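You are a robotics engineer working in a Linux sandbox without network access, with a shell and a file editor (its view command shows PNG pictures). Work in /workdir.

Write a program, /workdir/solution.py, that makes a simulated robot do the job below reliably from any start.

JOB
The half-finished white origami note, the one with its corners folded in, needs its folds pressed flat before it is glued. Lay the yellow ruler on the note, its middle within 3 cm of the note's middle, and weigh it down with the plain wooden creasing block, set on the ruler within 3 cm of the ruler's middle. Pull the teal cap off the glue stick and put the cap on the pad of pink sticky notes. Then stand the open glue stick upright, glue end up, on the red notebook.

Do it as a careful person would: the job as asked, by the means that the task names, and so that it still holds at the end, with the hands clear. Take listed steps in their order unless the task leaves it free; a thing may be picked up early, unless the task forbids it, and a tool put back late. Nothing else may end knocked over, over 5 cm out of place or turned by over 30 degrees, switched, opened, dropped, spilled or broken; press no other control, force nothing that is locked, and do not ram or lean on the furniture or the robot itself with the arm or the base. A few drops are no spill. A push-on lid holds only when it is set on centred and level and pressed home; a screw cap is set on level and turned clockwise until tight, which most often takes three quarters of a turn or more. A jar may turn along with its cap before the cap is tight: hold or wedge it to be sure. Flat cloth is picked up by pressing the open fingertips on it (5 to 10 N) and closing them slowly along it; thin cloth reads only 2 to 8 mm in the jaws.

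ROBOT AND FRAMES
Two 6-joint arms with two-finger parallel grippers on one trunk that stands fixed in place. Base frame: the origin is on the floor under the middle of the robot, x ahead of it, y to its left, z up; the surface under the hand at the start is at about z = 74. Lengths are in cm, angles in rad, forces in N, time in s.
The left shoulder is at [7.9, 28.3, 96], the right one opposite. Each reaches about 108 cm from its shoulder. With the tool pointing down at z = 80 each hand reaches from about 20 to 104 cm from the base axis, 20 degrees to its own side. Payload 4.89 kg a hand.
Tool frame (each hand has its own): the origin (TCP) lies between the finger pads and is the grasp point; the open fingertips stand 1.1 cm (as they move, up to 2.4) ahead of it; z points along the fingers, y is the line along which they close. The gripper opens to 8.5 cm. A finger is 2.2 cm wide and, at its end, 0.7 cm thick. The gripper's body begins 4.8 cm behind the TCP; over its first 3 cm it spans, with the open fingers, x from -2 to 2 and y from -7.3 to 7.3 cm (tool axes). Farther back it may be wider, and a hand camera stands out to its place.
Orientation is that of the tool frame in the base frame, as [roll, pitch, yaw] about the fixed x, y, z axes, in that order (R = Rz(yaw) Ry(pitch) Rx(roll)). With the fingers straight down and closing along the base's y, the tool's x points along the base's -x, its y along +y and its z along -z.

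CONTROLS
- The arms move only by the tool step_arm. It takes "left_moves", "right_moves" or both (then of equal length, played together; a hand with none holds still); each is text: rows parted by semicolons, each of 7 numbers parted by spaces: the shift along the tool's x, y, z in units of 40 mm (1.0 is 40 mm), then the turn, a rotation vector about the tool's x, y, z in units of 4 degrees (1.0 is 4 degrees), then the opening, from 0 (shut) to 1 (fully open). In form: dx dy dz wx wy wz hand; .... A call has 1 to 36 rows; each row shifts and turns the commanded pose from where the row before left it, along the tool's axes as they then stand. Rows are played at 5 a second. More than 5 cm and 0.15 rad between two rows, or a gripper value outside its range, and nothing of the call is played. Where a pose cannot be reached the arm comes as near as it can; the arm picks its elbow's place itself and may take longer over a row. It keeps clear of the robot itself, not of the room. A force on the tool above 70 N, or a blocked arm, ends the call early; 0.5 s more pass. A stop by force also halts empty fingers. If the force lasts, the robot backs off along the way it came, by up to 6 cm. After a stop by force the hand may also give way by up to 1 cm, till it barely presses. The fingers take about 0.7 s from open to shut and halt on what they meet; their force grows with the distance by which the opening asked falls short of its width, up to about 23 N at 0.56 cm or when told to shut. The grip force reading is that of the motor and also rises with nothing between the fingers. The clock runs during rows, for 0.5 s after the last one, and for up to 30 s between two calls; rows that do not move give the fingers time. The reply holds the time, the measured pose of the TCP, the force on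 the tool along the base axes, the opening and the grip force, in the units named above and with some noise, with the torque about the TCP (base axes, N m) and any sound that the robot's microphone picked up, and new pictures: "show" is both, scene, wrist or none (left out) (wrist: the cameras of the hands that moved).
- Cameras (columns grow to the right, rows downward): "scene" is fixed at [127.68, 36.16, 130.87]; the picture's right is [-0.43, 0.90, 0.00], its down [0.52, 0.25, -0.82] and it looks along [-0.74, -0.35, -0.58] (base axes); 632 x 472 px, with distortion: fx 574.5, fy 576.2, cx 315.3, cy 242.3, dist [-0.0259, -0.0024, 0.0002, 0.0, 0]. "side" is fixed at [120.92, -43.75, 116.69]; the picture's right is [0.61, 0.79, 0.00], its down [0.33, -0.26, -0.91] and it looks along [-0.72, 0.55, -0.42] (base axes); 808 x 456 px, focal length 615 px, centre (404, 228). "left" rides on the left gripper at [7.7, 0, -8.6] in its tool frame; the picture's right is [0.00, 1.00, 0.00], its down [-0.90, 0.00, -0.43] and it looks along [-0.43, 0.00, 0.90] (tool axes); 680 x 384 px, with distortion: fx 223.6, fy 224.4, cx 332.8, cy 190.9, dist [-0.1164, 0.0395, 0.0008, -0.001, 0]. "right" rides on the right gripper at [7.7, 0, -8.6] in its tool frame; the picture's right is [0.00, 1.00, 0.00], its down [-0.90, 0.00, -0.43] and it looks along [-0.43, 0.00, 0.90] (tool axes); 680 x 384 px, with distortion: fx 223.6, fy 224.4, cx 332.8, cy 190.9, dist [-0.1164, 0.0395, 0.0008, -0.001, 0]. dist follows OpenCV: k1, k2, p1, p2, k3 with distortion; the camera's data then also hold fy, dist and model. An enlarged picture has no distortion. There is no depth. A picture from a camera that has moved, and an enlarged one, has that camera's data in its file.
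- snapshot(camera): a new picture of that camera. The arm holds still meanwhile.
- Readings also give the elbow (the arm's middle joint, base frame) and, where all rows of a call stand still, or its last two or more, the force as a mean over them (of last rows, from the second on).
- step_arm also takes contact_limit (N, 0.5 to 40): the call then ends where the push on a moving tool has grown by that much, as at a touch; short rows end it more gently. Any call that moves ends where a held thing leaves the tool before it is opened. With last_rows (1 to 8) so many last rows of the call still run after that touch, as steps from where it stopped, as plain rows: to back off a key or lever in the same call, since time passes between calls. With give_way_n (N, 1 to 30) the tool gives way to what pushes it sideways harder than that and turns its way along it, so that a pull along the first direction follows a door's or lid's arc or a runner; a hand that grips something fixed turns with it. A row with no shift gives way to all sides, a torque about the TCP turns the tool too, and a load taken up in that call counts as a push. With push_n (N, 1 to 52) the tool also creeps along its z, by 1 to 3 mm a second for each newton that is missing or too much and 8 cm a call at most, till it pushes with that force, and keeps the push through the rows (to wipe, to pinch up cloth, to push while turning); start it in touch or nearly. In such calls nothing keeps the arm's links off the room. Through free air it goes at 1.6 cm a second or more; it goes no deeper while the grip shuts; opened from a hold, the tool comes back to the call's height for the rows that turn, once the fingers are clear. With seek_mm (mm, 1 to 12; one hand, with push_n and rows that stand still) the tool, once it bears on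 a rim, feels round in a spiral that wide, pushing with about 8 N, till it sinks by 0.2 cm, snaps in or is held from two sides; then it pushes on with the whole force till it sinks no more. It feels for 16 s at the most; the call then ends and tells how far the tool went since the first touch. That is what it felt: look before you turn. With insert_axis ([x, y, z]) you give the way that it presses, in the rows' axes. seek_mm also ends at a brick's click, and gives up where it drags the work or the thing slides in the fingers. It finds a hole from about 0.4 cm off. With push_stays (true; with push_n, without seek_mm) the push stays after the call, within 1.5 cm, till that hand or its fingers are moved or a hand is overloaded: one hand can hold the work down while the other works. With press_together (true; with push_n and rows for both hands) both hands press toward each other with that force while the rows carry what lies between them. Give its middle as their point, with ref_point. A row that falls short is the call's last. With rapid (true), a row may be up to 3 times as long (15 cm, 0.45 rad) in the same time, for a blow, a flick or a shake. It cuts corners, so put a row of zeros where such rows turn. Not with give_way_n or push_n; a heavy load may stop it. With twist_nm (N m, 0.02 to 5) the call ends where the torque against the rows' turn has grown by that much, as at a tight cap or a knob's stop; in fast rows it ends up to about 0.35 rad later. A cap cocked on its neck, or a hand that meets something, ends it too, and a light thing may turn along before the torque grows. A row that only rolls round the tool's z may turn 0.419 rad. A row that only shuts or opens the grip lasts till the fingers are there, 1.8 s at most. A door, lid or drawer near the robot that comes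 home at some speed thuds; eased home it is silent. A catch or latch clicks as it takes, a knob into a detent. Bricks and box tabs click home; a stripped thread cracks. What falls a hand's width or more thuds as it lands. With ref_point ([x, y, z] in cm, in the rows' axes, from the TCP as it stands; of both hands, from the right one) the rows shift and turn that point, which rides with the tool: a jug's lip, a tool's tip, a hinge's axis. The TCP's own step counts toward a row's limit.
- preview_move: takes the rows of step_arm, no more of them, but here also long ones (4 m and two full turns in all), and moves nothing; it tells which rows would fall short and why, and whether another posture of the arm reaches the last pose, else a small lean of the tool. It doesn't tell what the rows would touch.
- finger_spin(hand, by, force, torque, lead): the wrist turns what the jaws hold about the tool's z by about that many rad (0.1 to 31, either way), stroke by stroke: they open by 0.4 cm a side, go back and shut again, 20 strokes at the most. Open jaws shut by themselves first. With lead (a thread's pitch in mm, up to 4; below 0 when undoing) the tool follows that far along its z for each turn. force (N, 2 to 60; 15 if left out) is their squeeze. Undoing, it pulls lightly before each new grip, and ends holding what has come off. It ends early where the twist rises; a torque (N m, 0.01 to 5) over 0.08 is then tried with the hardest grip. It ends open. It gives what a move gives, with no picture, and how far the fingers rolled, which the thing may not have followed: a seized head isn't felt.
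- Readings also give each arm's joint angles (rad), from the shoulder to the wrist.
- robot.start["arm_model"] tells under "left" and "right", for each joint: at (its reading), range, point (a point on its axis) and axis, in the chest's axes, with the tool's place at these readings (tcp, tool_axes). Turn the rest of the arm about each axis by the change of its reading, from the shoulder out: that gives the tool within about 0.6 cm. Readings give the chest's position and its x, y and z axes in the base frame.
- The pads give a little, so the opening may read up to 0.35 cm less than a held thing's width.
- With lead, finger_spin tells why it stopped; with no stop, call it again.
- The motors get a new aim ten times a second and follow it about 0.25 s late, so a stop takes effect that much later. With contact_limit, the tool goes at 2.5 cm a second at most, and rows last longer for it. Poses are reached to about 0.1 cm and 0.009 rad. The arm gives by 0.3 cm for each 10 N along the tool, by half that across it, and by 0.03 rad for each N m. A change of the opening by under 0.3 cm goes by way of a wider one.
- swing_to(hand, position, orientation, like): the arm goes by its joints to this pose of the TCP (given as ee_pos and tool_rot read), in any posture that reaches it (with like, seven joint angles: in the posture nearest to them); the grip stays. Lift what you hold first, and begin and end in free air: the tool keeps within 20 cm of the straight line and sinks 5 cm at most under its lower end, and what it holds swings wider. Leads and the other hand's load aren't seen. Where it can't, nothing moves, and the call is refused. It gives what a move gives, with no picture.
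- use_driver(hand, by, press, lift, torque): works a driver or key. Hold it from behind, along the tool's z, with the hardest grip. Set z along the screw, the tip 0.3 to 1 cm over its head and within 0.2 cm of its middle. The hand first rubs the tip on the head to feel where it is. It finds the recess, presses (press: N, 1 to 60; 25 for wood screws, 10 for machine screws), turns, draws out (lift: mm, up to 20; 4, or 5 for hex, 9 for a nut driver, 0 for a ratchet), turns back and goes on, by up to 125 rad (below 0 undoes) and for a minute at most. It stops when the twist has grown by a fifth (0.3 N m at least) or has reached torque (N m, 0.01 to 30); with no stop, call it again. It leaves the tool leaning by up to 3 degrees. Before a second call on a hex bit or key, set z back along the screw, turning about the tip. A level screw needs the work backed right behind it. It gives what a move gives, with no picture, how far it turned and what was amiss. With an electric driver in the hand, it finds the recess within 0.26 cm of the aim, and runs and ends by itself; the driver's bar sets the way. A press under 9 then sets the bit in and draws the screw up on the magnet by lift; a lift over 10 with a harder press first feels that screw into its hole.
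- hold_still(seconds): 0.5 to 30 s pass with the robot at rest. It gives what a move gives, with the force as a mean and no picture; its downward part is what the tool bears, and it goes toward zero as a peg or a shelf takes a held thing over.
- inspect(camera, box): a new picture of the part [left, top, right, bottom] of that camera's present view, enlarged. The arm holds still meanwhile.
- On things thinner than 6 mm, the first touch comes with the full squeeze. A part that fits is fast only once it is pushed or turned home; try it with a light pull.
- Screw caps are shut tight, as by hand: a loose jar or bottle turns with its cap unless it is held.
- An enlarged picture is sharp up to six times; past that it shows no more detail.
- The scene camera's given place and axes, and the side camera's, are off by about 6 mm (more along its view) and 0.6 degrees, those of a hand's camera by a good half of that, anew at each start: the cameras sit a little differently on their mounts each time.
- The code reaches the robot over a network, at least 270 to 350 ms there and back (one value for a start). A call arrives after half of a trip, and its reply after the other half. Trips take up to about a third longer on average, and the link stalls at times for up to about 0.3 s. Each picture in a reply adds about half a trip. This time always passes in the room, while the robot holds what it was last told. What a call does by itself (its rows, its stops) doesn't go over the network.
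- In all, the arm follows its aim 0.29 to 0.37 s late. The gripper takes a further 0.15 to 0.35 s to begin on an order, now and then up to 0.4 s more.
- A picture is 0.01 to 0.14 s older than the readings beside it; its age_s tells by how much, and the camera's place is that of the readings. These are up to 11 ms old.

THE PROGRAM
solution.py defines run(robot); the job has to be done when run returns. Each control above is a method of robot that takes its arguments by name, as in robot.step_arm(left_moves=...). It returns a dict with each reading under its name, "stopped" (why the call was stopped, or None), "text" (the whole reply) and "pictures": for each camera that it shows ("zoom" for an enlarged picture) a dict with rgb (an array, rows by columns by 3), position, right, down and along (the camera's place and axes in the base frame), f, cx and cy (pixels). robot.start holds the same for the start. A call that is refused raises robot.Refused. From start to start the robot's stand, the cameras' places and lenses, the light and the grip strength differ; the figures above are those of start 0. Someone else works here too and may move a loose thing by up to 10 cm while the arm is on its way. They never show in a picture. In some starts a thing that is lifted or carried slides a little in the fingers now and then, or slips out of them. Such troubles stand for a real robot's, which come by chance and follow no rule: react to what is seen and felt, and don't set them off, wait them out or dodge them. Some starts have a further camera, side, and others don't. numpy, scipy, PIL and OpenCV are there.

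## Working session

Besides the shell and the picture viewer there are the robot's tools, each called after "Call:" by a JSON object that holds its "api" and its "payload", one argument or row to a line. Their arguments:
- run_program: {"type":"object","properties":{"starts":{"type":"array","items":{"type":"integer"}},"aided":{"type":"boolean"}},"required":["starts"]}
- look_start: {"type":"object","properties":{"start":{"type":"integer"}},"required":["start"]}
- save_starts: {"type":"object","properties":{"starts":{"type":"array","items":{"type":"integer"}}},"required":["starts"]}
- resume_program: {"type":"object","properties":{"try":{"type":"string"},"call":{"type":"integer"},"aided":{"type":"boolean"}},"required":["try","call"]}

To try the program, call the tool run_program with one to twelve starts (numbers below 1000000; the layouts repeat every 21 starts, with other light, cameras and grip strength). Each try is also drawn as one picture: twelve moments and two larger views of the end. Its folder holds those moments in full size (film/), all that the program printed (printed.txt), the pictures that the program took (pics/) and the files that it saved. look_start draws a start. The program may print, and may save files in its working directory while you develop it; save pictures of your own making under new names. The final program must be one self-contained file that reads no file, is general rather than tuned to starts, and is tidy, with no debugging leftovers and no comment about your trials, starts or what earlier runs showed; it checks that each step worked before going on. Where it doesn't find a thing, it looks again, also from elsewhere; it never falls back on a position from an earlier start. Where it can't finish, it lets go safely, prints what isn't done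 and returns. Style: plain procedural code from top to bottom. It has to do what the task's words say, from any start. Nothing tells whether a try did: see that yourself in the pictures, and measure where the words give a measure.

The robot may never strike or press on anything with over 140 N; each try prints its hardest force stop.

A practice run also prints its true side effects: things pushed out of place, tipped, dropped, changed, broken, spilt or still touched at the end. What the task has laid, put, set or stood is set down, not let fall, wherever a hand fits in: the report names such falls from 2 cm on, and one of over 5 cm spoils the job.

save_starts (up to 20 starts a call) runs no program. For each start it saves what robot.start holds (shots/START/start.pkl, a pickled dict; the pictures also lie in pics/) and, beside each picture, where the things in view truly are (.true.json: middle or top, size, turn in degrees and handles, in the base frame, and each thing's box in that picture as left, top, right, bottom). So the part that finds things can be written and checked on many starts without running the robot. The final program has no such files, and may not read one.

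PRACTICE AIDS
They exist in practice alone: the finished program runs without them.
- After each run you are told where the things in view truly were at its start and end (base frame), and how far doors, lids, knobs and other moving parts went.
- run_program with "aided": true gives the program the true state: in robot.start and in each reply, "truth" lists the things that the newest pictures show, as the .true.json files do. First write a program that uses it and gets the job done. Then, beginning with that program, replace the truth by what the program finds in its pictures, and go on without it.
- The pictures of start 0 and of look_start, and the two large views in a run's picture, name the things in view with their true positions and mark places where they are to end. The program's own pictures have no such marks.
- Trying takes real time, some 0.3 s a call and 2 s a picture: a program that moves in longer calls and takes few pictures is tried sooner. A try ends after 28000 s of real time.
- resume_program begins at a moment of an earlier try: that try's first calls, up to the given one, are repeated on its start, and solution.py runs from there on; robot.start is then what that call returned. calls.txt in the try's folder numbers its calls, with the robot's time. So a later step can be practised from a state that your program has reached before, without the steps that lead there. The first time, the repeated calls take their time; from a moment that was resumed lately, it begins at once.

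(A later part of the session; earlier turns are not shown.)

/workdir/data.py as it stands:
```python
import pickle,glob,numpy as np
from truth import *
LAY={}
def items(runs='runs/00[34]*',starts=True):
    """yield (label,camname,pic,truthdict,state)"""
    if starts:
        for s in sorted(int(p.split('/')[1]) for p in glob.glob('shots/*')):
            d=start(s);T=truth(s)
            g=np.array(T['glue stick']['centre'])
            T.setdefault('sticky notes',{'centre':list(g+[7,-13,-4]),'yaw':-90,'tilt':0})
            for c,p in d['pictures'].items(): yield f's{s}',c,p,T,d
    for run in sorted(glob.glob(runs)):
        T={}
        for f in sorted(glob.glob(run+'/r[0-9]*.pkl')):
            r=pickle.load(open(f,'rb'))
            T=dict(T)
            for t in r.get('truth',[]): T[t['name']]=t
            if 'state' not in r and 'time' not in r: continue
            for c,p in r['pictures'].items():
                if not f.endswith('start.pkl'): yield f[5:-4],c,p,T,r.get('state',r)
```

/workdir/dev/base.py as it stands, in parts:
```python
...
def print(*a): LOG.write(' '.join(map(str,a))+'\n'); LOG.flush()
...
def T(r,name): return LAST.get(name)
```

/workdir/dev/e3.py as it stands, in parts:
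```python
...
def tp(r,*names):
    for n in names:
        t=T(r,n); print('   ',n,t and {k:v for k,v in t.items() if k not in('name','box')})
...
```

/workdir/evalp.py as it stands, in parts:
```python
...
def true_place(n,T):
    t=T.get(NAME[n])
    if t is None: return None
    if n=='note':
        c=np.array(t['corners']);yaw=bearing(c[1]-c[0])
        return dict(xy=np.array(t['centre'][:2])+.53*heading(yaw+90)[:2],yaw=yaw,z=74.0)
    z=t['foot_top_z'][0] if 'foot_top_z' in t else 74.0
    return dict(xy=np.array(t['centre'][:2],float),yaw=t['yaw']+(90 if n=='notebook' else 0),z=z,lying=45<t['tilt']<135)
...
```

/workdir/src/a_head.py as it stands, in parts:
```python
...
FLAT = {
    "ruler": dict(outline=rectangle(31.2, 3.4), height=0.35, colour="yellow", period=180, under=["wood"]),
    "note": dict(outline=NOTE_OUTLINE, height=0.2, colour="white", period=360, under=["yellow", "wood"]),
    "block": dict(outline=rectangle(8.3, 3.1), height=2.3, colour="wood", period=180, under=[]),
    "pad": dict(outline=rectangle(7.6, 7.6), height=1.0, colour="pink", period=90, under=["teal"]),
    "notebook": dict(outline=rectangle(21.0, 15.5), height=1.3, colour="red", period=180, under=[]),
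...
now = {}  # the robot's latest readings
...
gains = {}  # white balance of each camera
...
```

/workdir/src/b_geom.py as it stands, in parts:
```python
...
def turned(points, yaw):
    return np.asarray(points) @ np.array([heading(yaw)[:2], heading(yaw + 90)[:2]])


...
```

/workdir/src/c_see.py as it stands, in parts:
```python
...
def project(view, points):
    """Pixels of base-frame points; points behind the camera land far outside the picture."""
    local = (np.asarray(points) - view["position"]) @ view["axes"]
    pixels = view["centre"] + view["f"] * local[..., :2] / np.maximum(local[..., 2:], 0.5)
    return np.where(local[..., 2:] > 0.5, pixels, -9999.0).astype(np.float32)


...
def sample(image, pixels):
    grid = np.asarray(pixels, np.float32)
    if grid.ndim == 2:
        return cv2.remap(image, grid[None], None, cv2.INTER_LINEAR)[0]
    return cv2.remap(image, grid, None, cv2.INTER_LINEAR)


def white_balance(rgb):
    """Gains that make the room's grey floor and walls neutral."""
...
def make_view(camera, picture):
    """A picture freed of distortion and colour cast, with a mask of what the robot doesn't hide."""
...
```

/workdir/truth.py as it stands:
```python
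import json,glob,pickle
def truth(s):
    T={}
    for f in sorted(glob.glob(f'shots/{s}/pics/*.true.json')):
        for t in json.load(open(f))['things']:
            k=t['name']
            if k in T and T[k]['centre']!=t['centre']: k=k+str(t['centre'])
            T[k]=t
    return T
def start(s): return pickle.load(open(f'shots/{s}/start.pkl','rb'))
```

```bash
cd /workdir; cat src/c_see.py; cat evalp.py t1.py; nproc
```

```text
# ---------------------------------------------------------------- seeing

def project(view, points):
    """Pixels of base-frame points; points behind the camera land far outside the picture."""
    local = (np.asarray(points) - view["position"]) @ view["axes"]
    pixels = view["centre"] + view["f"] * local[..., :2] / np.maximum(local[..., 2:], 0.5)
    return np.where(local[..., 2:] > 0.5, pixels, -9999.0).astype(np.float32)


def back_project(view, pixel, z):
    ray = view["axes"] @ np.append((np.asarray(pixel) - view["centre"]) / view["f"], 1)
    if ray[2] > -0.05:
        return None
    return (view["position"] + ray * (z - view["position"][2]) / ray[2])[:2]


def sample(image, pixels):
    grid = np.asarray(pixels, np.float32)
    if grid.ndim == 2:
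        return cv2.remap(image, grid[None], None, cv2.INTER_LINEAR)[0]
    return cv2.remap(image, grid, None, cv2.INTER_LINEAR)


def white_balance(rgb):
    """Gains that make the room's grey floor and walls neutral."""
    pixels = rgb.reshape(-1, 3).astype(np.float32)
    top, low = pixels.max(1), pixels.min(1)
    grey = pixels[(top > 40) & (top < 235) & (low > 0.75 * top)]
    if len(grey) < 2000:
        return np.ones(3, np.float32)
    return np.median(grey.mean(1, keepdims=True) / grey, axis=0)


def make_view(camera, picture):
    """A picture freed of distortion and colour cast, with a mask of what the robot doesn't hide."""
    margin = 20
    height, width = picture["rgb"].shape[:2]
    f, cx, cy = picture["f"], picture["cx"], picture["cy"]
    lens = np.array([[f, 0, cx], [0, picture.get("fy", f), cy], [0, 0, 1]])
    pinhole = np.array([[f, 0, cx + margin], [0, f, cy + margin], [0, 0, 1]])
    maps = cv2.initUndistortRectifyMap(lens, np.array(picture.get("dist", np.zeros(5)), float), None, pinhole,
                                       (width + 2 * margin, height + 2 * margin), cv2.CV_32FC1)
    raw = picture["rgb"].astype(np.float32) / 255
    gain = gains.setdefault(camera, white_balance(picture["rgb"]))
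    raw *= 1 + (gain - 1) * np.clip((1 - raw.min(2, keepdims=True)) / 0.1, 0, 1)
    rgb = cv2.GaussianBlur(cv2.remap(raw, *maps, cv2.INTER_LINEAR, borderMode=cv2.BORDER_REPLICATE), (0, 0), 0.7)
    hsv = cv2.cvtColor(rgb, cv2.COLOR_RGB2HSV)
    hsv[..., 0] = (hsv[..., 0] + 90) % 360 - 90
    view = dict(camera=camera, f=f, centre=pinhole[:2, 2], position=np.array(picture["position"], float),
                axes=np.column_stack([picture["right"], picture["down"], picture["along"]]),
                tone=np.sqrt(rgb), hsv=hsv, colours={},
                free=cv2.remap(np.ones((height, width), np.float32), *maps, cv2.INTER_NEAREST))
    if camera in HANDS:
        view["hand_pose"], view["width"] = hand_pose(camera), now[camera + "_grip_width"]
        view["position"] += view["hand_pose"][1] @ mount_error.get(camera, np.zeros(3))
    mask_robot(view)
    return view


def mask_robot(view):
    for hand in HANDS:
        tcp, axes = hand_pose(hand)
        pieces = [tcp + part @ axes.T for part in gripper_parts(now[hand + "_grip_width"])]
        if hand != view["camera"]:
            pieces.append(tcp + corners((-5.3, 9.8), (-1.5, 1.5), (-8, -12)) @ axes.T)
            joints = np.vstack([arm_chain(hand, now[hand + "_joint angles"])[2][2:], tcp - 13 * axes[:, 2]])
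            ball = corners((-4, 4), (-4, 4), (-4, 4))
            for a, b in zip(joints, joints[1:]):
                pieces += [point + ball for point in np.linspace(a, b, 9)]
        for piece in pieces:
            pixels = project(view, piece)
            if pixels.min() > -9000:
                cv2.fillConvexPoly(view["free"], cv2.convexHull(pixels).astype(np.int32), 0)
    view["free"] = cv2.erode(view["free"], np.ones((5, 5), np.uint8))


def colour_map(view, colour):
    """For each pixel, from 0 to 1, how well it has this colour."""
    if colour not in view["colours"]:
        result = 1.0
        for channel, ((low, high), soft) in enumerate(zip(COLOURS[colour], (5.0, 0.08, 0.06))):
            values = view["hsv"][..., channel]
            result = result * np.clip(np.minimum(values - low, high - values) / soft + 0.5, 0, 1)
        view["colours"][colour] = result
    return view["colours"][colour]


def visible(view, name):
    """For each pixel, how far it can tell anything about this thing."""
    result = view["free"]
    for colour in FLAT.get(name, {}).get("under", []):
        cover = cv2.morphologyEx(colour_map(view, colour), cv2.MORPH_OPEN, np.ones((5, 5), np.uint8))
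        result = result * (1 - cover)
    return result


def calibrate(hand, views):
    """Find where the hand's camera really sits, from the outlines of its own fingertips."""
    steps = np.linspace(0.1, 0.9, 9)[:, None]
    edges = []
    for view in views:
        tcp, axes = view["hand_pose"]
        half, tip = view["width"] / 2, tip_reach(view["width"])
        path = np.array([[1.1, half + 0.72, tip], [1.1, half, tip], [-1.1, half, tip], [-1.1, half, tip - 3.4]])
        for side in (-1, 1):
            for a, b in zip(path * [1, side, 1], path[1:] * [1, side, 1]):
                points = tcp + (a + steps * (b - a)) @ axes.T
                along = np.diff(project(view, points[[0, -1]]), axis=0)[0]
                outward = side * np.array([-along[1], along[0]]) / np.linalg.norm(along)
                edges.append((view, points, outward))

    def contrast(shifts, gap):
        total = -0.1 * len(edges) * (shifts ** 2).sum(1)
        for view, points, outward in edges:
            pixels = project(view, points - (shifts @ view["hand_pose"][1].T)[:, None])
            rise = (sample(view["tone"], pixels + gap * outward) - sample(view["tone"], pixels - gap * outward))[..., 0]
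            total = total + (rise / (np.abs(rise) + 0.2)).mean(1)
        return total

    best = np.zeros(3)
    for span, gap in ((1.2, 3.0), (0.3, 1.5), (0.08, 1.5)):
        shifts = best + corners(*[np.linspace(-span, span, 17)] * 3)
        best = shifts[np.argmax(contrast(shifts, gap))]
    mount_error[hand] = best
    for view in views:
        view["position"] += view["hand_pose"][1] @ best


def outline_contrast(view, name, place, seen, gap):
    """How sharply the picture changes across the outline that the thing would have at this place."""
    total = 0.0
    for points, colour in body_parts(name, place):
        hull = cv2.convexHull(project(view, points))[:, 0]
        sides = np.roll(hull, -1, axis=0) - hull
        lengths = np.linalg.norm(sides, axis=1) + 1e-6
        ends = np.cumsum(lengths)
        marks = (np.arange(240) + 0.5) / 240 * ends[-1]
        side = np.searchsorted(ends, marks)
        pixels = hull[side] + sides[side] * (1 - (ends[side] - marks) / lengths[side])[:, None]
        outward = gap * sides[side][:, ::-1] * [1, -1] / lengths[side, None]
        inner, outer = pixels - outward, pixels + outward
        change = np.linalg.norm(sample(view["tone"], inner) - sample(view["tone"], outer), axis=1)
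        match = sample(colour_map(view, colour), inner) - sample(colour_map(view, colour), outer)
        total += np.mean((0.5 * match + change / (change + 0.15)) * sample(seen, inner) * sample(seen, outer))
    return total


def refine(view, name, place):
    """Shift and turn a rough place till its outline lies on the picture's edges."""
    seen = visible(view, name)
    arm = np.ptp(FLAT[name]["outline"][:, 0]) / 2 if name in FLAT else ROUND[name][-1][1] / 2

    def moved(change):
        return dict(place, xy=place["xy"] + change[:2], yaw=place["yaw"] + np.degrees(change[2] / arm))

    change = np.zeros(3)
    for gap, size in ((3.0, 0.4), (1.5, 0.15)):
        change = minimize(lambda c: 0.01 * c @ c - outline_contrast(view, name, moved(c), seen, gap), change,
                          method="Nelder-Mead", options=dict(xatol=0.02, fatol=1e-3, maxfev=120, initial_simplex=(
                              change + size * np.vstack([np.zeros(3), np.eye(3)])))).x
    return moved(change)


def colour_fit(view, name, place):
    """How well the thing's colours fill its outline and stop there, and how much of it is in sight."""
    parts = sorted(body_parts(name, place), key=lambda part: -np.linalg.norm(part[0].mean(0) - view["position"]))
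    hulls = [cv2.convexHull(project(view, points))[:, 0] for points, _ in parts]
    low, high = np.vstack(hulls).min(0), np.vstack(hulls).max(0)
    if np.abs([low, high]).max() > 9000:
        return 0.0, 0.0
    rim = int(np.clip(view["f"] / np.linalg.norm(at(place["xy"], place["z"]) - view["position"]), 4, 12))
    left, top = np.maximum(low - rim - 1, 0).astype(int)
    right, bottom = np.minimum(high + rim + 2, view["free"].shape[::-1]).astype(int)
    if right <= left or bottom <= top:
        return 0.0, 0.0
    window = np.s_[top:bottom, left:right]
    labels = np.zeros((bottom - top, right - left), np.uint8)
    for label, hull in enumerate(hulls, 1):
        cv2.fillConvexPoly(labels, np.round(hull - [left, top]).astype(np.int32), label)
    seen = visible(view, name)[window]
    brush = cv2.getStructuringElement(cv2.MORPH_ELLIPSE, (2 * rim + 1, 2 * rim + 1))
    fits, weights = [], []
    for label, (_, colour) in enumerate(parts, 1):
        inside = seen * (labels == label)
        around = seen * (labels == 0) * cv2.dilate(np.uint8(labels == label), brush)
        colours = colour_map(view, colour)[window]
        spill = (colours * around).sum() / (around.sum() + 1)
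        fits.append((colours * inside).sum() / (inside.sum() + 1) - spill * (0.3 if colour == "pale" else 1))
        weights.append(np.sqrt(inside.sum()) + 1e-6)
    area = cv2.contourArea(cv2.convexHull(np.vstack(hulls)))
    return float(np.average(fits, weights=weights)), float((seen * (labels > 0)).sum() / (area + 1))


def flat_guesses(view, name, near, z):
    """Best match of a flat thing's outline in a top-down map of its colour."""
    thing, cell = FLAT[name], 0.4
    size = np.linalg.norm(thing["outline"], axis=1).max()
    centre, span = (near["xy"], size + 15) if near else (np.array([75.0, 0.0]), 70)
    ticks = np.arange(-span, span, cell)
    grid = np.dstack(np.meshgrid(centre[0] + ticks, centre[1] + ticks, [z + 0.7 * thing["height"]]))
    pixels = project(view, grid)
    steep = (view["position"][2] - z) / np.linalg.norm(grid - view["position"], axis=2) > 0.1
    seen = sample(visible(view, name), pixels) * steep
    colour = sample(colour_map(view, thing["colour"]), pixels) * seen
    pull = 0.002 * np.linalg.norm(grid[..., :2] - centre, axis=2) if near else 0.0
    half = int(size / cell) + 6
    best_score, best = 0.25, []
    for yaw in np.arange(0, thing["period"], min(10, np.degrees(0.9 / size))):
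        inside = np.zeros((2 * half + 1,) * 2, np.float32)
        outline = np.round((turned(thing["outline"], yaw) / cell + half) * 16).astype(np.int32)
        cv2.fillConvexPoly(inside, outline, 1, shift=4)
        around = cv2.dilate(inside, np.ones((7, 7), np.uint8)) - inside
        hit, sight, spill, rim = (cv2.filter2D(image, -1, kernel / kernel.sum(), borderType=cv2.BORDER_CONSTANT)
                                  for kernel in (inside, around) for image in (colour, seen))
        score = hit / (sight + 0.1) - spill / (rim + 0.02) - pull
        row, column = np.unravel_index(np.argmax(score), score.shape)
        if score[row, column] > best_score:
            best_score, best = score[row, column], [dict(xy=grid[row, column, :2], yaw=yaw, z=z)]
    return best


def round_guesses(view, name, near, z):
    """The likeliest places, standing or lying, that put a teal section on a teal patch of the picture."""
    teal = np.uint8(colour_map(view, "teal") * view["free"] > 0.5)
    _, _, stats, middles = cv2.connectedComponentsWithStats(teal)
    start, end = [section[:2] for section in ROUND[name] if section[3] == "teal"][-1]
    level, length = (start + end) / 2, ROUND[name][-1][1]
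    standing, lying = [], []
    for pixel in middles[1:][stats[1:, cv2.CC_STAT_AREA] >= 8]:
        xy = back_project(view, pixel, z + level)
        if xy is not None:
            standing.append(dict(xy=xy, yaw=0.0, z=z, lying=False))
        xy = back_project(view, pixel, z + RADIUS)
        if xy is not None:
            lying += [dict(xy=xy + (length / 2 - level) * heading(yaw)[:2], yaw=yaw, z=z, lying=True)
                      for yaw in range(0, 360, 15)]
    if near:
        standing.append(dict(xy=near["xy"], yaw=0.0, z=z, lying=False))
    result = []
    for guesses in (standing, lying):
        guesses = [g for g in guesses if distance(g["xy"], near["xy"] if near else (75, 0)) < (15 if near else 70)]
        fits = [colour_fit(view, name, guess) for guess in guesses]
        order = np.argsort([-fit * min(1, 2 * sight) for fit, sight in fits])
        result += [guesses[i] for i in order[:2] if fits[i][0] > 0.2]
    return result


def detect(view, name, near=None, z=DESK_Z):
    """The thing's place in this view (close to `near`, if given), or None."""
    best = None
    for guess in (flat_guesses if name in FLAT else round_guesses)(view, name, near, z):
        place = refine(view, name, guess)
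        place["fit"], place["sight"] = colour_fit(view, name, place)
        place["score"] = place["fit"] * min(1, 0.6 + place["sight"] / 2)
        if place["sight"] > 0.1 and (best is None or place["score"] > best["score"]):
            best = place
    return best
import sys,time,pickle
exec(open('src/a_head.py').read()+open('src/b_geom.py').read()+open('src/c_see.py').read())
from data import items
np.set_printoptions(precision=2,suppress=True,linewidth=170)
NAME={'ruler':'ruler','note':'folded note','block':'creasing block','pad':'sticky notes','notebook':'notebook','capped stick':'glue stick','open stick':'glue stick','cap':'glue stick cap'}
def true_place(n,T):
    t=T.get(NAME[n])
    if t is None: return None
    if n=='note':
        c=np.array(t['corners']);yaw=bearing(c[1]-c[0])
        return dict(xy=np.array(t['centre'][:2])+.53*heading(yaw+90)[:2],yaw=yaw,z=74.0)
    z=t['foot_top_z'][0] if 'foot_top_z' in t else 74.0
    return dict(xy=np.array(t['centre'][:2],float),yaw=t['yaw']+(90 if n=='notebook' else 0),z=z,lying=45<t['tilt']<135)
def draw(view,name,place,im,col):
    for pts,_ in body_parts(name,place):
        cv2.polylines(im,[np.round(cv2.convexHull(project(view,pts))*16).astype(np.int32)],True,col,1,cv2.LINE_AA,4)
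def image(view): return np.ascontiguousarray((np.clip(view['tone'],0,1)**1.5*255*(.5+.5*view['free'][...,None])).astype(np.uint8)[...,::-1])
def load_run(run):
    """calibrated views of a run"""
    gains.clear();mount_error.clear();now.clear()
    import glob
    st=pickle.load(open(glob.glob(run+'/r*_start.pkl')[0],'rb'));now.update(st)
    cal={h:[make_view(h,st['pictures'][h])] for h in HANDS}
    for c in('scene','side'):
        if c in st['pictures']: make_view(c,st['pictures'][c])
    for lab,c,p,T,s in items(run,starts=False):
        now.update(s);v=make_view(c,p)
        if c in HANDS and c not in mount_error: calibrate(c,cal[c]+[v])
        yield lab,v,T
from evalp import *
import glob
from collections import defaultdict
W={'surveyL':['ruler','block','notebook','capped stick','pad'],'survey':['note','block','pad','capped stick','notebook'],'r_hi':['ruler'],'r_lo':['ruler'],'r_over':['note'],'r_up':['note','ruler'],'b_hi':['block'],'b_lo':['block'],'b_over':['ruler'],'b_up':['ruler','note','block'],'g_top':['capped stick','notebook','pad'],'g_pre':['capped stick'],'c_pre':['capped stick'],'c_over':['pad'],'c_up':['cap','pad'],'n_over':['notebook'],'n_up':['open stick','notebook'],'end':['open stick','notebook']}
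res=defaultdict(list)
for run in sorted(glob.glob('runs/004*')):
    for lab,v,T in load_run(run):
        tag=lab.split('/')[1][5:]
        if v['camera'] not in HANDS: continue
        for n in W.get(tag,[]):
            tp=true_place(n,T)
            if tp is None: continue
            t0=time.time()
            p=detect(v,n,None if 'survey' in tag else dict(xy=tp['xy']+np.random.randn(2)*.5),tp['z'])
            if p is None: res[tag,n].append([np.nan]*6);continue
            dy=wrap(p['yaw']-tp['yaw'],FLAT[n]['period']) if n in FLAT else 90*(p['lying']!=tp['lying'])
            res[tag,n].append([*(p['xy']-tp['xy']),dy,p['fit'],p['sight'],time.time()-t0])
    print(run,mount_error,gains['right'])
for k,r in res.items():
    r=np.array(r);print('%-8s %-12s'%k,'err',np.hypot(r[:,0],r[:,1]),'yaw',np.abs(r[:,2]).max().round(1),'fit',r[:,3],'sight %.2f t %.1f'%(r[:,4].min(),r[:,5].mean()))
2
```

```bash
cd /workdir; cat dev/base.py dev/e3.py dev/clear.py; cat data.py kin.py; ls runs/004_start14 | head -60
```

```text
import pickle
import numpy as np
import cv2
from scipy.spatial.transform import Rotation as Rot
np.set_printoptions(precision=2,suppress=True)
S={}
LOG=open('log.txt','w')
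def print(*a): LOG.write(' '.join(map(str,a))+'\n'); LOG.flush()
LAST={}
N=[0]
def keep(tag,r):
    N[0]+=1
    for t in r.get('truth',[]): LAST[t['name']]=t
    r=dict(r); r['state']={k:v for k,v in S.items() if k not in('pictures','text','truth')}
    pickle.dump(r,open('r%03d_%s.pkl'%(N[0],tag),'wb'))
    return r
def hand_rot(az,tilt=0.0):
    a,t=np.radians(az),np.radians(tilt)
    z=np.array([np.sin(t)*np.cos(a),np.sin(t)*np.sin(a),-np.cos(t)])
    y=np.array([-np.sin(a),np.cos(a),0.0])
    return np.column_stack([np.cross(y,z),y,z])
def pose(h): return np.array(S[h+'_ee_pos'],float),Rot.from_euler('xyz',S[h+'_tool_rot']).as_matrix()
def rows(h,P,R=None,step=4.0,turn=0.13,hold=0):
    p0,R0=pose(h); R=R0 if R is None else R
    w=Rot.from_matrix(R0.T@R).as_rotvec(); d=np.array(P,float)-p0
    n=int(max(1,np.ceil(np.linalg.norm(d)/step),np.ceil(np.linalg.norm(w)/turn)))
    out=[]
    for i in range(n):
        Ri=R0@Rot.from_rotvec(w*i/n).as_matrix()
        out.append(np.r_[Ri.T@d/n/4,np.degrees(w)/n/4,S[h+'_open']])
    out+= [np.r_[np.zeros(6),S[h+'_open']]]*hold
    return '; '.join(' '.join('%.4f'%v for v in r) for r in out)
def show(h,tag=''):
    print(tag,h,'t',S['time'],S[h+'_ee_pos'],S[h+'_tool_rot'],'F',S[h+'_force'],'w',S[h+'_grip_width'],S[h+'_grasp_force'],(S['stopped'] or '')[:70],S.get('sound',''))
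def move(robot,h,P,R=None,step=4.0,hold=0,**k):
    r=robot.step_arm(**{h+'_moves':rows(h,P,R,step,hold=hold)},**k); S.update(r); show(h,'move %s'%np.round(P,2)); return r
def grip(robot,h,cm,n=2,**k):
    S[h+'_open']=cm/8.5
    r=robot.step_arm(**{h+'_moves':'; '.join(['0 0 0 0 0 0 %.4f'%S[h+'_open']]*n)},**k); S.update(r); show(h,'grip %.1f'%cm); return r
def init(robot):
    S.update(robot.start)
    for h in('left','right'): S[h+'_open']=1.0
def T(r,name): return LAST.get(name)
def C(r,n): return np.array(T(r,n)['centre'])
def tp(r,*names):
    for n in names:
        t=T(r,n); print('   ',n,t and {k:v for k,v in t.items() if k not in('name','box')})
def goto(robot,h,P,R=None,step=4.0,**k):
    move(robot,h,P,R,step)
    return move(robot,h,P,R,**k)
def run(robot):
    init(robot)
    r=keep('start',robot.start)
    ru=C(r,'ruler'); no=C(r,'folded note'); bl=C(r,'creasing block'); gs=C(r,'glue stick'); nb=C(r,'notebook')
    keep('surveyL',move(robot,'left',[76,28,104],hand_rot(0),show='wrist'))
    keep('survey',move(robot,'right',[84,-12,104],hand_rot(0),show='wrist'))
    move(robot,'left',[60,48,102])
    S['right_open']=5.6/8.5
    keep('r_hi',move(robot,'right',[ru[0],ru[1],92],hand_rot(90),show='wrist'))
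    for i in range(4):
        r=keep('r_lo',goto(robot,'right',[ru[0],ru[1],79],hand_rot(90),show='wrist')); tp(r,'ruler')
        if np.linalg.norm(C(r,'ruler')-ru)<0.3: break
        ru=C(r,'ruler')
    move(robot,'right',[ru[0],ru[1],76.8],step=1)
    r=move(robot,'right',[ru[0],ru[1],75.5],step=0.2,contact_limit=3)
    p,_=pose('right')
    move(robot,'right',p+[0,0,0.15])
    grip(robot,'right',4.2)
    r=keep('r_grip',grip(robot,'right',0,n=3,show='wrist')); tp(r,'ruler')
    r=keep('r_lift',move(robot,'right',p+[0,0,3.5],step=0.7,show='wrist')); tp(r,'ruler')
    r=keep('r_over',move(robot,'right',[no[0],no[1],80],hand_rot(120),step=2,show='wrist')); tp(r,'ruler','folded note'); no=C(r,'folded note')
    move(robot,'right',[no[0],no[1],78],step=1)
    r=keep('r_down',move(robot,'right',[no[0],no[1],75.5],step=0.2,contact_limit=3,show='wrist')); tp(r,'ruler','folded note')
    grip(robot,'right',4.0)
    r=keep('r_up',move(robot,'right',[no[0],no[1],90],step=1.5,show='wrist')); tp(r,'ruler','folded note')
    S['right_open']=6.5/8.5
    keep('b_hi',move(robot,'right',[bl[0],bl[1],89],hand_rot(90),show='wrist'))
    for i in range(4):
        r=keep('b_lo',goto(robot,'right',[bl[0],bl[1],81],hand_rot(90),show='wrist')); tp(r,'creasing block')
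        if np.linalg.norm(C(r,'creasing block')-bl)<0.3: break
        bl=C(r,'creasing block')
    move(robot,'right',[bl[0],bl[1],77.0],step=1.5)
    keep('b_grip',grip(robot,'right',0,show='wrist'))
    move(robot,'right',[bl[0],bl[1],80.5],step=1)
    r=keep('b_over',move(robot,'right',[no[0],no[1],80.5],hand_rot(120),step=2,show='wrist')); tp(r,'ruler'); ru=C(r,'ruler')
    goto(robot,'right',[ru[0],ru[1],79.5],hand_rot(T(r,'ruler')['yaw']+180))
    r=keep('b_down',move(robot,'right',[ru[0],ru[1],76.5],step=0.2,contact_limit=3,show='wrist'))
    grip(robot,'right',4.6)
    r=keep('b_up',move(robot,'right',[no[0],no[1],92],step=1.5,show='wrist')); tp(r,'ruler','folded note','creasing block')
    S['right_open']=1.0
    keep('survey2',move(robot,'right',[80,-22,100],hand_rot(20),show='wrist'))
    # glue stick
    RL=hand_rot(-45,45)
    keep('g_top',move(robot,'left',[gs[0]-3,gs[1]+3,96],hand_rot(-45,15),show='wrist'))
    for i in range(4):
        G=np.array([gs[0],gs[1],76.5])-1.1*RL[:,2]
        r=keep('g_pre',goto(robot,'left',G-9*RL[:,2],RL,show='wrist')); tp(r,'glue stick')
        if np.linalg.norm(C(r,'glue stick')-gs)<0.3: break
        gs=C(r,'glue stick')
    keep('g_at',goto(robot,'left',G,RL,step=1.5,show='wrist'))
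    grip(robot,'left',3.6)
    r=keep('g_grip',grip(robot,'left',0,show='wrist')); tp(r,'glue stick')
    move(robot,'left',G+[0,0,0.8],step=0.4)
    RL=hand_rot(-90,45); W=np.array([79,0,0])
    r=keep('g_work',goto(robot,'left',W+[0,0,77.3]-1.1*RL[:,2],RL,step=1.2,show='wrist')); tp(r,'glue stick','glue stick cap')
    RR=hand_rot(90,38); K=W+[0,0,83.4]-1.2*RR[:,2]
    S['right_open']=5.0/8.5
    move(robot,'right',K-10*RR[:,2]+[0,0,2],RR)
    keep('c_pre',goto(robot,'right',K-5*RR[:,2],RR,show='wrist'))
    print(robot.preview_move(right_moves=rows('right',K,RR,1.0))['text'])
    r=keep('c_at',goto(robot,'right',K,RR,step=1,show='wrist'))
    r=keep('c_grip',grip(robot,'right',0,show='wrist')); show('left'); tp(r,'glue stick','glue stick cap')
    for u in (1.5,3.6):
        p,_=pose('right')
        r=move(robot,'right',[K[0],K[1],K[2]+u],step=0.4); show('left')
    r=keep('c_off',robot.snapshot(camera='scene')); tp(r,'glue stick','glue stick cap')
    keep('c_back',move(robot,'right',K+[0,-7,3.6],step=1.5,show='wrist'))
    pd=C(r,'sticky notes')
    RR=hand_rot(20,38)
    Q=np.array([pd[0],pd[1],75+2.0])-1.2*RR[:,2]
    r=keep('c_over',goto(robot,'right',Q+[0,0,2],RR,step=2,show='wrist')); tp(r,'sticky notes','glue stick cap')
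    r=keep('c_down',move(robot,'right',Q-[0,0,1],step=0.2,contact_limit=2,show='wrist')); tp(r,'glue stick cap')
    grip(robot,'right',4.5)
    p,_=pose('right')
    r=keep('c_up',move(robot,'right',p-8*RR[:,2],step=1.5,show='wrist')); tp(r,'glue stick cap')
    move(robot,'right',[80,-25,98],hand_rot(20,10))
    RL=hand_rot(-30,45)
    p,_=pose('left'); move(robot,'left',p+[0,0,1.6],step=0.8)
    nb=C(r,'notebook')
    Q=np.array([nb[0],nb[1],77.8])-1.1*RL[:,2]
    keep('n_over',move(robot,'left',Q+[0,0,1.1],RL,step=1.5,show='wrist'))
    r=keep('n_down',move(robot,'left',Q-[0,0,1],step=0.2,contact_limit=2,show='wrist')); tp(r,'glue stick')
    grip(robot,'left',5)
    p,_=pose('left')
    r=keep('n_up',move(robot,'left',p-9*RL[:,2],step=1.5,show='wrist')); tp(r,'glue stick')
    keep('end',move(robot,'left',[80,22,100],hand_rot(-20,10),show='both'))
import sys; sys.path.insert(0,'/workdir')
from kin import *
from scipy.spatial import cKDTree
def box(x0,x1,y0,y1,z0,z1,s=0.25):
    g=np.meshgrid(*[np.linspace(a,b,max(2,int(abs(b-a)/s)+1)) for a,b in((x0,x1),(y0,y1),(z0,z1))]);return np.stack(g,-1).reshape(-1,3)
def link(xh,a,b,r):
    return np.vstack([box(-xh,xh,p[0]-r,p[0]+r,p[1]-r*.7,p[1]+r*.7) for p in np.linspace(a,b,14)])
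def hand(w):
    h=w/2;tip=np.interp(w,[0,3.4,5,8.5],[2.38,2.3,2.09,1.1]);d=tip-2.35
    f=[box(-1.1,1.1,h,h+.75,tip-3.75,tip),box(-.8,.8,h,h+1.3,tip-3.75,tip-.6),link(1.35,(h+.75,-1+d),(h+.5,-3.4+d),.6),link(1.8,(h+.5,-3.4+d),(1.3,-8.2),.6),link(.6,(h+1,-1.8+d),(h+2.6,-2.6+d),.6),link(1.4,(h+2.6,-2.6+d),(5.9,-7.3),.65)]
    f=np.vstack(f);b=box(-3.75,3.75,-3.75,3.75,-24,-9.6,.5);b=b[np.hypot(b[:,0],b[:,1])<3.8]
    return np.vstack([f,f*[1,-1,1],b,box(-1.3,1.3,-3,3,-9.6,-6),box(-1.3,1.3,-2,2,-6,-4.8),box(-5.3,-3.1,-1.3,1.3,-12.1,-8.3),box(6.6,9.8,-1.4,1.4,-11.3,-8.1)])
def place(H,P,az,t,s): R=hand_rot(az,t);return H@R.T+np.array(P)-s*R[:,2]
HL=hand(2.3)
for tl,zl in((42,76.5),(45,76.5),(45,77.2)):
  A=cKDTree(place(HL,[0,0,zl],-90,tl,1.1))
  for tr in (25,35,42):
    print(tl,zl,tr,[ (d,round(min(A.query(place(hand(w),[0,0,82.6+u],-90+d,tr,1.2))[0].min() for w in(2.3,5) for u in(0,2,4)),1)) for d in(180,150,120,90,60)])
import pickle,glob,numpy as np
from truth import *
LAY={}
def items(runs='runs/00[34]*',starts=True):
    """yield (label,camname,pic,truthdict,state)"""
    if starts:
        for s in sorted(int(p.split('/')[1]) for p in glob.glob('shots/*')):
            d=start(s);T=truth(s)
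            g=np.array(T['glue stick']['centre'])
            T.setdefault('sticky notes',{'centre':list(g+[7,-13,-4]),'yaw':-90,'tilt':0})
            for c,p in d['pictures'].items(): yield f's{s}',c,p,T,d
    for run in sorted(glob.glob(runs)):
        T={}
        for f in sorted(glob.glob(run+'/r[0-9]*.pkl')):
            r=pickle.load(open(f,'rb'))
            T=dict(T)
            for t in r.get('truth',[]): T[t['name']]=t
            if 'state' not in r and 'time' not in r: continue
            for c,p in r['pictures'].items():
                if not f.endswith('start.pkl'): yield f[5:-4],c,p,T,r.get('state',r)
import numpy as np
from scipy.spatial.transform import Rotation as Rot
def hand_rot(az,tilt=0.0,flip=False):
    a,t=np.radians(az),np.radians(tilt)
    z=np.array([np.sin(t)*np.cos(a),np.sin(t)*np.sin(a),-np.cos(t)])
    y=np.array([-np.sin(a),np.cos(a),0.0])*(-1 if flip else 1)
    return np.column_stack([np.cross(y,z),y,z])
def fk(m,q):
    R=np.eye(3);p=np.zeros(3);pts=[];axs=[]
    for i in range(7):
        a=np.array(m['axis'][i],float);c=np.array(m['point'][i],float)
        pts.append(R@c+p);axs.append(R@a)
        Ri=Rot.from_rotvec(a*(q[i]-m['at'][i])).as_matrix()
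        p=p+R@(c-Ri@c);R=R@Ri
    return R@np.array(m['tcp'])+p,R@np.array(m['tool_axes']).T,np.array(pts),np.array(axs)
def ik(m,P,Rt,q=None):
    q=np.array(m['at'] if q is None else q,float);rg=np.array(m['range'])
    P=np.array(P,float)-[0,0,96]
    for it in range(100):
        p,R,pts,axs=fk(m,q)
        e=np.r_[P-p,30*Rot.from_matrix(Rt@R.T).as_rotvec()]
        if np.linalg.norm(e)<0.02: return q
        J=np.vstack([np.cross(axs,p-pts).T,30*axs.T])
        dq=np.linalg.solve(J.T@J+1*np.eye(7),J.T@e)
        q=q+dq*min(1,0.3/np.abs(dq).max())
        q[:6]=np.clip(q[:6],rg[:6,0],rg[:6,1])
    return None
calls.txt
film
film.png
log.txt
pics
printed.txt
r001_start.pkl
r002_surveyL.pkl
r003_survey.pkl
r004_r_hi.pkl
r005_r_lo.pkl
r006_r_grip.pkl
r007_r_lift.pkl
r008_r_over.pkl
r009_r_down.pkl
r010_r_up.pkl
r011_b_hi.pkl
r012_b_lo.pkl
r013_b_grip.pkl
r014_b_over.pkl
r015_b_down.pkl
r016_b_up.pkl
r017_survey2.pkl
r018_g_top.pkl
r019_g_pre.pkl
r020_g_at.pkl
r021_g_grip.pkl
r022_g_work.pkl
r023_c_pre.pkl
r024_c_at.pkl
r025_c_grip.pkl
r026_c_off.pkl
r027_c_back.pkl
r028_c_over.pkl
r029_c_down.pkl
r030_c_up.pkl
r031_n_over.pkl
r032_n_down.pkl
r033_n_up.pkl
r034_end.pkl
solution.py
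```

View /workdir/start0/pics/000_scene.png

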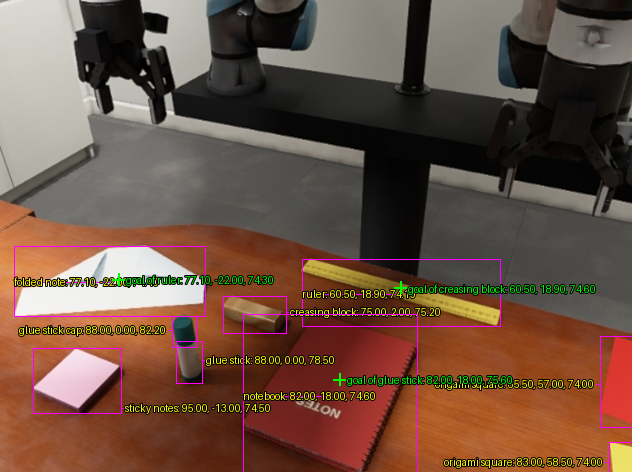

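```bash
cd /workdir; cat > t2.py <<'E'
from evalp import *
import glob
ims=[]
for run in sorted(glob.glob('runs/004*')):
    r=pickle.load(open(run+'/r003_survey.pkl','rb'))
    ims.append(cv2.resize(r['pictures']['right']['rgb'][...,::-1],(510,288),interpolation=cv2.INTER_AREA))
    cv2.putText(ims[-1],run[9:],(5,20),0,.6,(0,255,0),2)
cv2.imwrite('v.png',np.vstack([np.hstack(ims[:3]),np.hstack(ims[3:])]))
E
python3 t2.py
```

```text
(no output)
```

View /workdir/v.png

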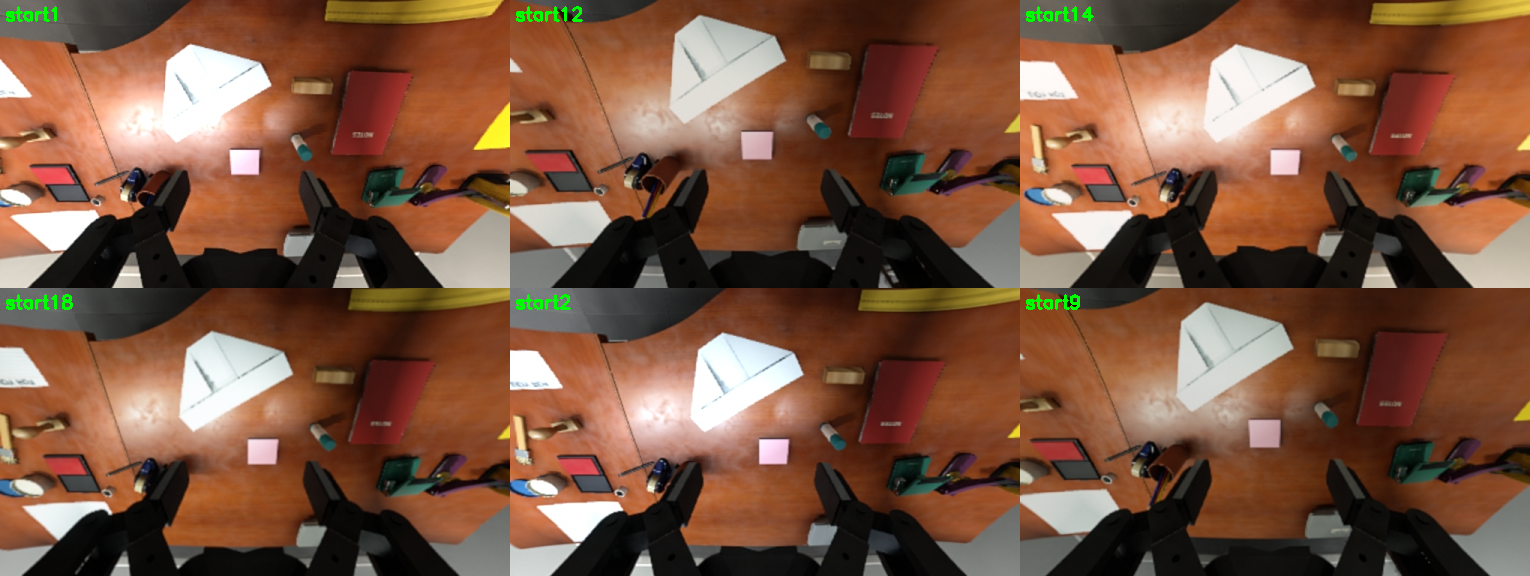

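```bash
cd /workdir; cat > t2.py <<'E'
from evalp import *
import glob
def raw_at(v,p,name,tp):
    pts=turned(FLAT[name]['outline'],tp['yaw'])
    w=np.random.dirichlet(np.ones(len(pts))*.7,200)@pts*.8+tp['xy']
    P=np.c_[w,np.full(200,tp['z']+FLAT[name]['height'])]
    px=project(v,P); ok=sample(v['free'],px)>.9
    if ok.sum()<40: return None
    return np.median(sample(v['tone'],px)[ok]**2*255,0).round().astype(int)
for s in range(20):
    from truth import start,truth
    d=start(s);T=truth(s);now.clear();now.update(d)
    g=np.array(T['glue stick']['centre'])
    T.setdefault('sticky notes',{'centre':list(g+[7,-13,-4]),'yaw':-90,'tilt':0})
    for c in('scene','right'):
        p=d['pictures'][c];gains[c]=np.ones(3,np.float32)
        v=make_view(c,p)
        print(s,c[:2],white_balance(p['rgb']),*[raw_at(v,p,n,true_place(n,T)) for n in('pad','note','notebook','block')],end=' | ')
    print()
E
python3 t2.py
```

```text
0 sc [0.97 0.99 1.04] [242 209 224] [237 238 236] [125  38  33] [151 107  67] | 0 ri [1.   0.99 1.01] [254 230 245] [250 254 255] [119  33  28] [152 120  80] | 
1 sc [0.94 1.   1.07] [238 201 218] [241 244 246] [119  49  44] [152 115  74] | 1 ri [0.95 1.   1.06] [238 184 208] [253 255 255] [126  35  29] [139 104  65] | 
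2 sc [0.96 1.   1.03] None [236 231 231] [120  36  31] [164 128  90] | 2 ri [1.02 1.   0.99] [217 172 200] [225 242 250] [106  28  25] [120  94  62] | 
3 sc [0.94 0.98 1.09] [243 206 207] [250 247 232] [123  39  30] [178 137  85] | 3 ri [0.98 0.99 1.02] [165 121 133] [210 219 223] [114  35  31] None | 
4 sc [0.97 0.99 1.04] [234 204 216] [239 239 237] [132  48  41] [174 136  90] | 4 ri [0.98 0.99 1.03] [255 235 249] [254 255 255] None None | 
5 sc [0.96 1.02 1.02] [255 230 237] [255 249 243] [148  53  48] [206 160 111] | 5 ri [0.99 1.   1.01] [235 207 221] [239 245 244] [140  55  51] [183 150 105] | 
6 sc [0.99 1.01 1.  ] [255 234 244] [255 255 255] [144  55  52] [195 151 103] | 6 ri [1.02 1.01 0.97] [205 168 183] [212 215 216] [110  35  32] [144 114  76] | 
7 sc [1.   0.99 1.02] [225 184 206] [218 230 238] [117  42  38] [127  90  60] | 7 ri [1.   0.99 1.02] [191 154 171] [200 210 213] [100  27  23] [126 100  66] | 
8 sc [0.92 1.01 1.08] [209 167 185] [218 219 221] [109  37  33] [146 112  78] | 8 ri [0.91 1.02 1.09] [255 216 233] [255 255 254] [133  34  28] [162 118  76] | 
9 sc [1.01 0.98 1.01] [231 188 199] [243 254 252] [126  53  46] [159 128  79] | 9 ri [1.01 0.98 1.01] [178 140 146] [189 196 191] [90 28 23] [123  98  61] | 
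10 sc [0.94 0.99 1.08] [255 234 249] [255 255 255] [129  49  42] [182 143  95] | 10 ri [0.94 0.99 1.08] [250 207 223] [254 255 255] [119  36  28] [176 136  88] | 
11 sc [0.98 0.99 1.03] None [255 255 255] [159  53  46] [208 176 128] | 11 ri [1.   0.99 1.  ] [233 203 232] [245 255 255] [142  53  48] [161 133  95] | 
12 sc [1.02 0.93 1.06] [226 205 191] [235 248 217] [110  40  31] [160 134  76] | 12 ri [1.   0.99 1.01] [219 171 179] [234 237 230] [114  37  31] [148 117  73] | 
13 sc [1.   0.99 1.01] [230 195 209] [236 246 246] [117  42  37] [160 130  88] | 13 ri [0.98 0.99 1.02] [214 164 178] [227 235 234] [118  34  28] [152 119  74] | 
14 sc [0.93 0.99 1.1 ] [255 230 245] [255 255 255] [145  52  41] [189 147  94] | 14 ri [0.93 0.99 1.1 ] [255 255 255] [255 255 255] [163  59  47] [183 139  88] | 
15 sc [0.95 1.   1.06] [225 183 202] [232 235 236] [116  39  34] [147 113  74] | 15 ri [0.92 1.01 1.08] [255 202 217] [255 254 254] [116  32  26] [157 116  75] | 
16 sc [0.94 0.99 1.07] [229 199 215] [228 234 236] [122  38  33] [134  70  36] | 16 ri [0.99 0.99 1.02] [206 177 203] [215 231 240] [107  30  26] None | 
17 sc [0.98 0.99 1.04] [243 197 215] [242 241 239] [147  57  47] [170 136  92] | 17 ri [0.98 0.98 1.04] [255 237 246] [255 255 255] [169  71  61] None | 
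18 sc [1.   0.99 1.01] [255 231 243] [255 255 255] [121  40  34] [132  97  54] | 18 ri [1.01 0.99 1.  ] [130  93  98] [187 201 199] None None | 
19 sc [0.97 1.   1.03] [248 221 236] [251 249 248] [131  47  41] [185 148 102] | 19 ri [0.99 0.99 1.02] [220 182 203] [234 240 242] [136  52  47] None | 
```

```bash
cd /workdir; df -h . | tail -1; du -sh runs/004_start14; ls runs/004_start14/pics | head -12; head -c 700 runs/004_start14/calls.txt; echo; python3 -c "
import pickle
d=pickle.load(open('runs/004_start14/r001_start.pkl','rb'));print(d.keys());print(d['arm_model']['right']['range']);print([ (k,v) for k,v in d['truth'][0].items()])
d=pickle.load(open('runs/004_start14/r008_r_over.pkl','rb'));print(d['text'][:900])"; grep -n "right" runs/004_start14/log.txt | sed -n 3,14p | cut -c1-210
```

```text
/dev/vda        252G  1.9G   80G   3% /
46M	runs/004_start14
000_left.json
000_left.png
000_right.json
000_right.png
000_scene.json
000_scene.png
000_side.json
000_side.png
001_left.json
001_left.png
002_right.json
002_right.png
1 3.0 s step_arm
2 5.7 s step_arm
3 8.3 s step_arm
4 11.8 s step_arm
5 13.7 s step_arm
6 14.8 s step_arm
7 16.5 s step_arm
8 18.6 s step_arm
9 19.8 s step_arm
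10 21.5 s step_arm
11 23.4 s step_arm
12 25.5 s step_arm
13 30.4 s step_arm
14 33.4 s step_arm
15 36.3 s step_arm
16 38.3 s step_arm
17 41.2 s step_arm
18 43.7 s step_arm
19 45.4 s step_arm
20 46.5 s step_arm
21 48.2 s step_arm
22 50.1 s step_arm
23 52.0 s step_arm
24 55.5 s step_arm
25 57.2 s step_arm
26 58.3 s step_arm
27 61.5 s step_arm
28 63.4 s step_arm
29 66.9 s step_arm
30 70.4 s step_arm
31 74.1 s step_arm
32 77.0 s step_arm
33 78.2 s step_arm
34 80.6 s step_arm
35 81.8 s step_arm
36 84.0 s step_arm
37 85.9 s step_arm
38 87.4 s
dict_keys(['stopped', 'text', 'time', 'left_ee_pos', 'left_tool_rot', 'left_force', 'left_wrist_torque', 'left_grip_width', 'left_grasp_force', 'left_joint angles', 'left_elbow', 'right_ee_pos', 'right_tool_rot', 'right_force', 'right_wrist_torque', 'right_grip_width', 'right_grasp_force', 'right_joint angles', 'right_elbow', 'chest position', 'chest axes', 'truth', 'pictures', 'arm_model', 'state'])
[[-2.96706, 2.96706], [-1.65806, 1.95477], [0.0, 0.0], [0.03491, 2.86234], [-1.15192, 4.76475], [-2.96706, 2.96706], [-3.05433, 3.05433]]
[('name', 'ruler'), ('centre', [65.5, 23.9, 74.1]), ('size', [31.2, 3.4, 0.3]), ('yaw', -90.0), ('tilt', 0), ('foot_top_z', [74.0, 74.3])]
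time: 30.4
left_ee_pos: [59.84, 48.02, 101.96]
left_tool_rot: [3.141, 0.0, 3.141]
left_force: [0.4, 0.2, -0.9]
left_wrist_torque: [0.04, 0.01, -0.01]
left_grip_width: 8.54
left_grasp_force: 0.0
left_joint angles: [-0.361, 0.122, 0.0, 1.761, 1.881, 1.571, -0.363]
left_elbow: [11.25, 43.34, 138.5]
right_ee_pos: [78.3, -8.23, 79.79]
right_tool_rot: [3.141, -0.003, -1.173]
right_force: [1.2, 0.7, -0.5]
right_wrist_torque: [0.0, 0.01, -0.02]
right_grip_width: 0.0
right_grasp_force: 15.2
right_joint angles: [0.269, 0.916, 0.0, 1.126, 2.044, 1.574, -1.698]
right_elbow: [38.2, -32.45, 122.07]
right joints allow a turn about the tool's z of: [4.712, -1.222]
chest position: [0.03, -0.03, 96.0]
chest axes: [[1.0, -0.0003, -0.0001], [0.0003, 1.0, 0.0003], [0.0001, -0.0003, 1.0]]
stopped in row 20 (right hand): the held thing left the tool; the commanded pose is now the measured one
5:move [65.5 23.9 79. ] right t 13.7 [65.67, 23.9, 78.98] [-3.14, 0.0, -1.57] F [0.0, -0.1, 0.8] w 5.66 0.0  
6:move [65.5 23.9 79. ] right t 14.8 [65.53, 23.83, 79.01] [-3.138, 0.002, -1.57] F [0.0, 1.1, -0.8] w 5.66 0.0  
8:move [65.5 23.9 76.8] right t 16.5 [65.39, 23.87, 76.85] [-3.14, 0.002, -1.57] F [-0.5, -0.7, 0.8] w 5.66 0.1  
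9:move [65.5 23.9 75.5] right t 18.6 [65.45, 23.88, 75.98] [-3.14, 0.002, -1.57] F [-0.9, 0.2, 0.2] w 5.66 0.5 stopped in row 7 (right hand): the force on the tool changed by as muc 
10:move [65.45 23.88 76.13] right t 19.8 [65.43, 23.89, 76.07] [-3.14, 0.002, -1.57] F [-0.2, -0.2, 0.0] w 5.66 0.0  
11:grip 4.2 right t 21.5 [65.47, 23.82, 76.2] [-3.14, 0.002, -1.57] F [1.0, 0.9, 2.7] w 4.23 0.0  
12:grip 0.0 right t 23.4 [65.49, 23.82, 76.33] [3.142, 0.002, -1.57] F [-0.4, -0.7, 4.8] w 3.38 43.9  
14:move [65.45 23.88 79.48] right t 25.5 [65.42, 23.92, 79.23] [3.142, 0.0, -1.57] F [0.3, 0.9, 0.6] w 3.38 43.6  
16:move [ 82.1 -17.   80. ] right t 30.4 [78.3, -8.23, 79.79] [3.141, -0.003, -1.173] F [1.2, 0.7, -0.5] w 0.0 15.2 stopped in row 20 (right hand): the held thing left the tool; the comm 
19:move [ 82.3 -17.   78. ] right t 33.4 [82.24, -16.82, 78.0] [3.141, 0.0, -1.175] F [0.4, 0.5, 0.2] w 0.0 35.3  
20:move [ 82.3 -17.   75.5] right t 36.3 [82.38, -16.97, 76.48] [3.141, 0.0, -1.173] F [-0.5, 0.0, 0.5] w 0.0 35.7 stopped in row 10 (right hand): the force on the tool changed by as mu 
23:grip 4.0 right t 38.3 [82.31, -16.9, 76.46] [3.141, 0.0, -1.173] F [0.0, -0.7, 0.2] w 3.99 0.1  
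```

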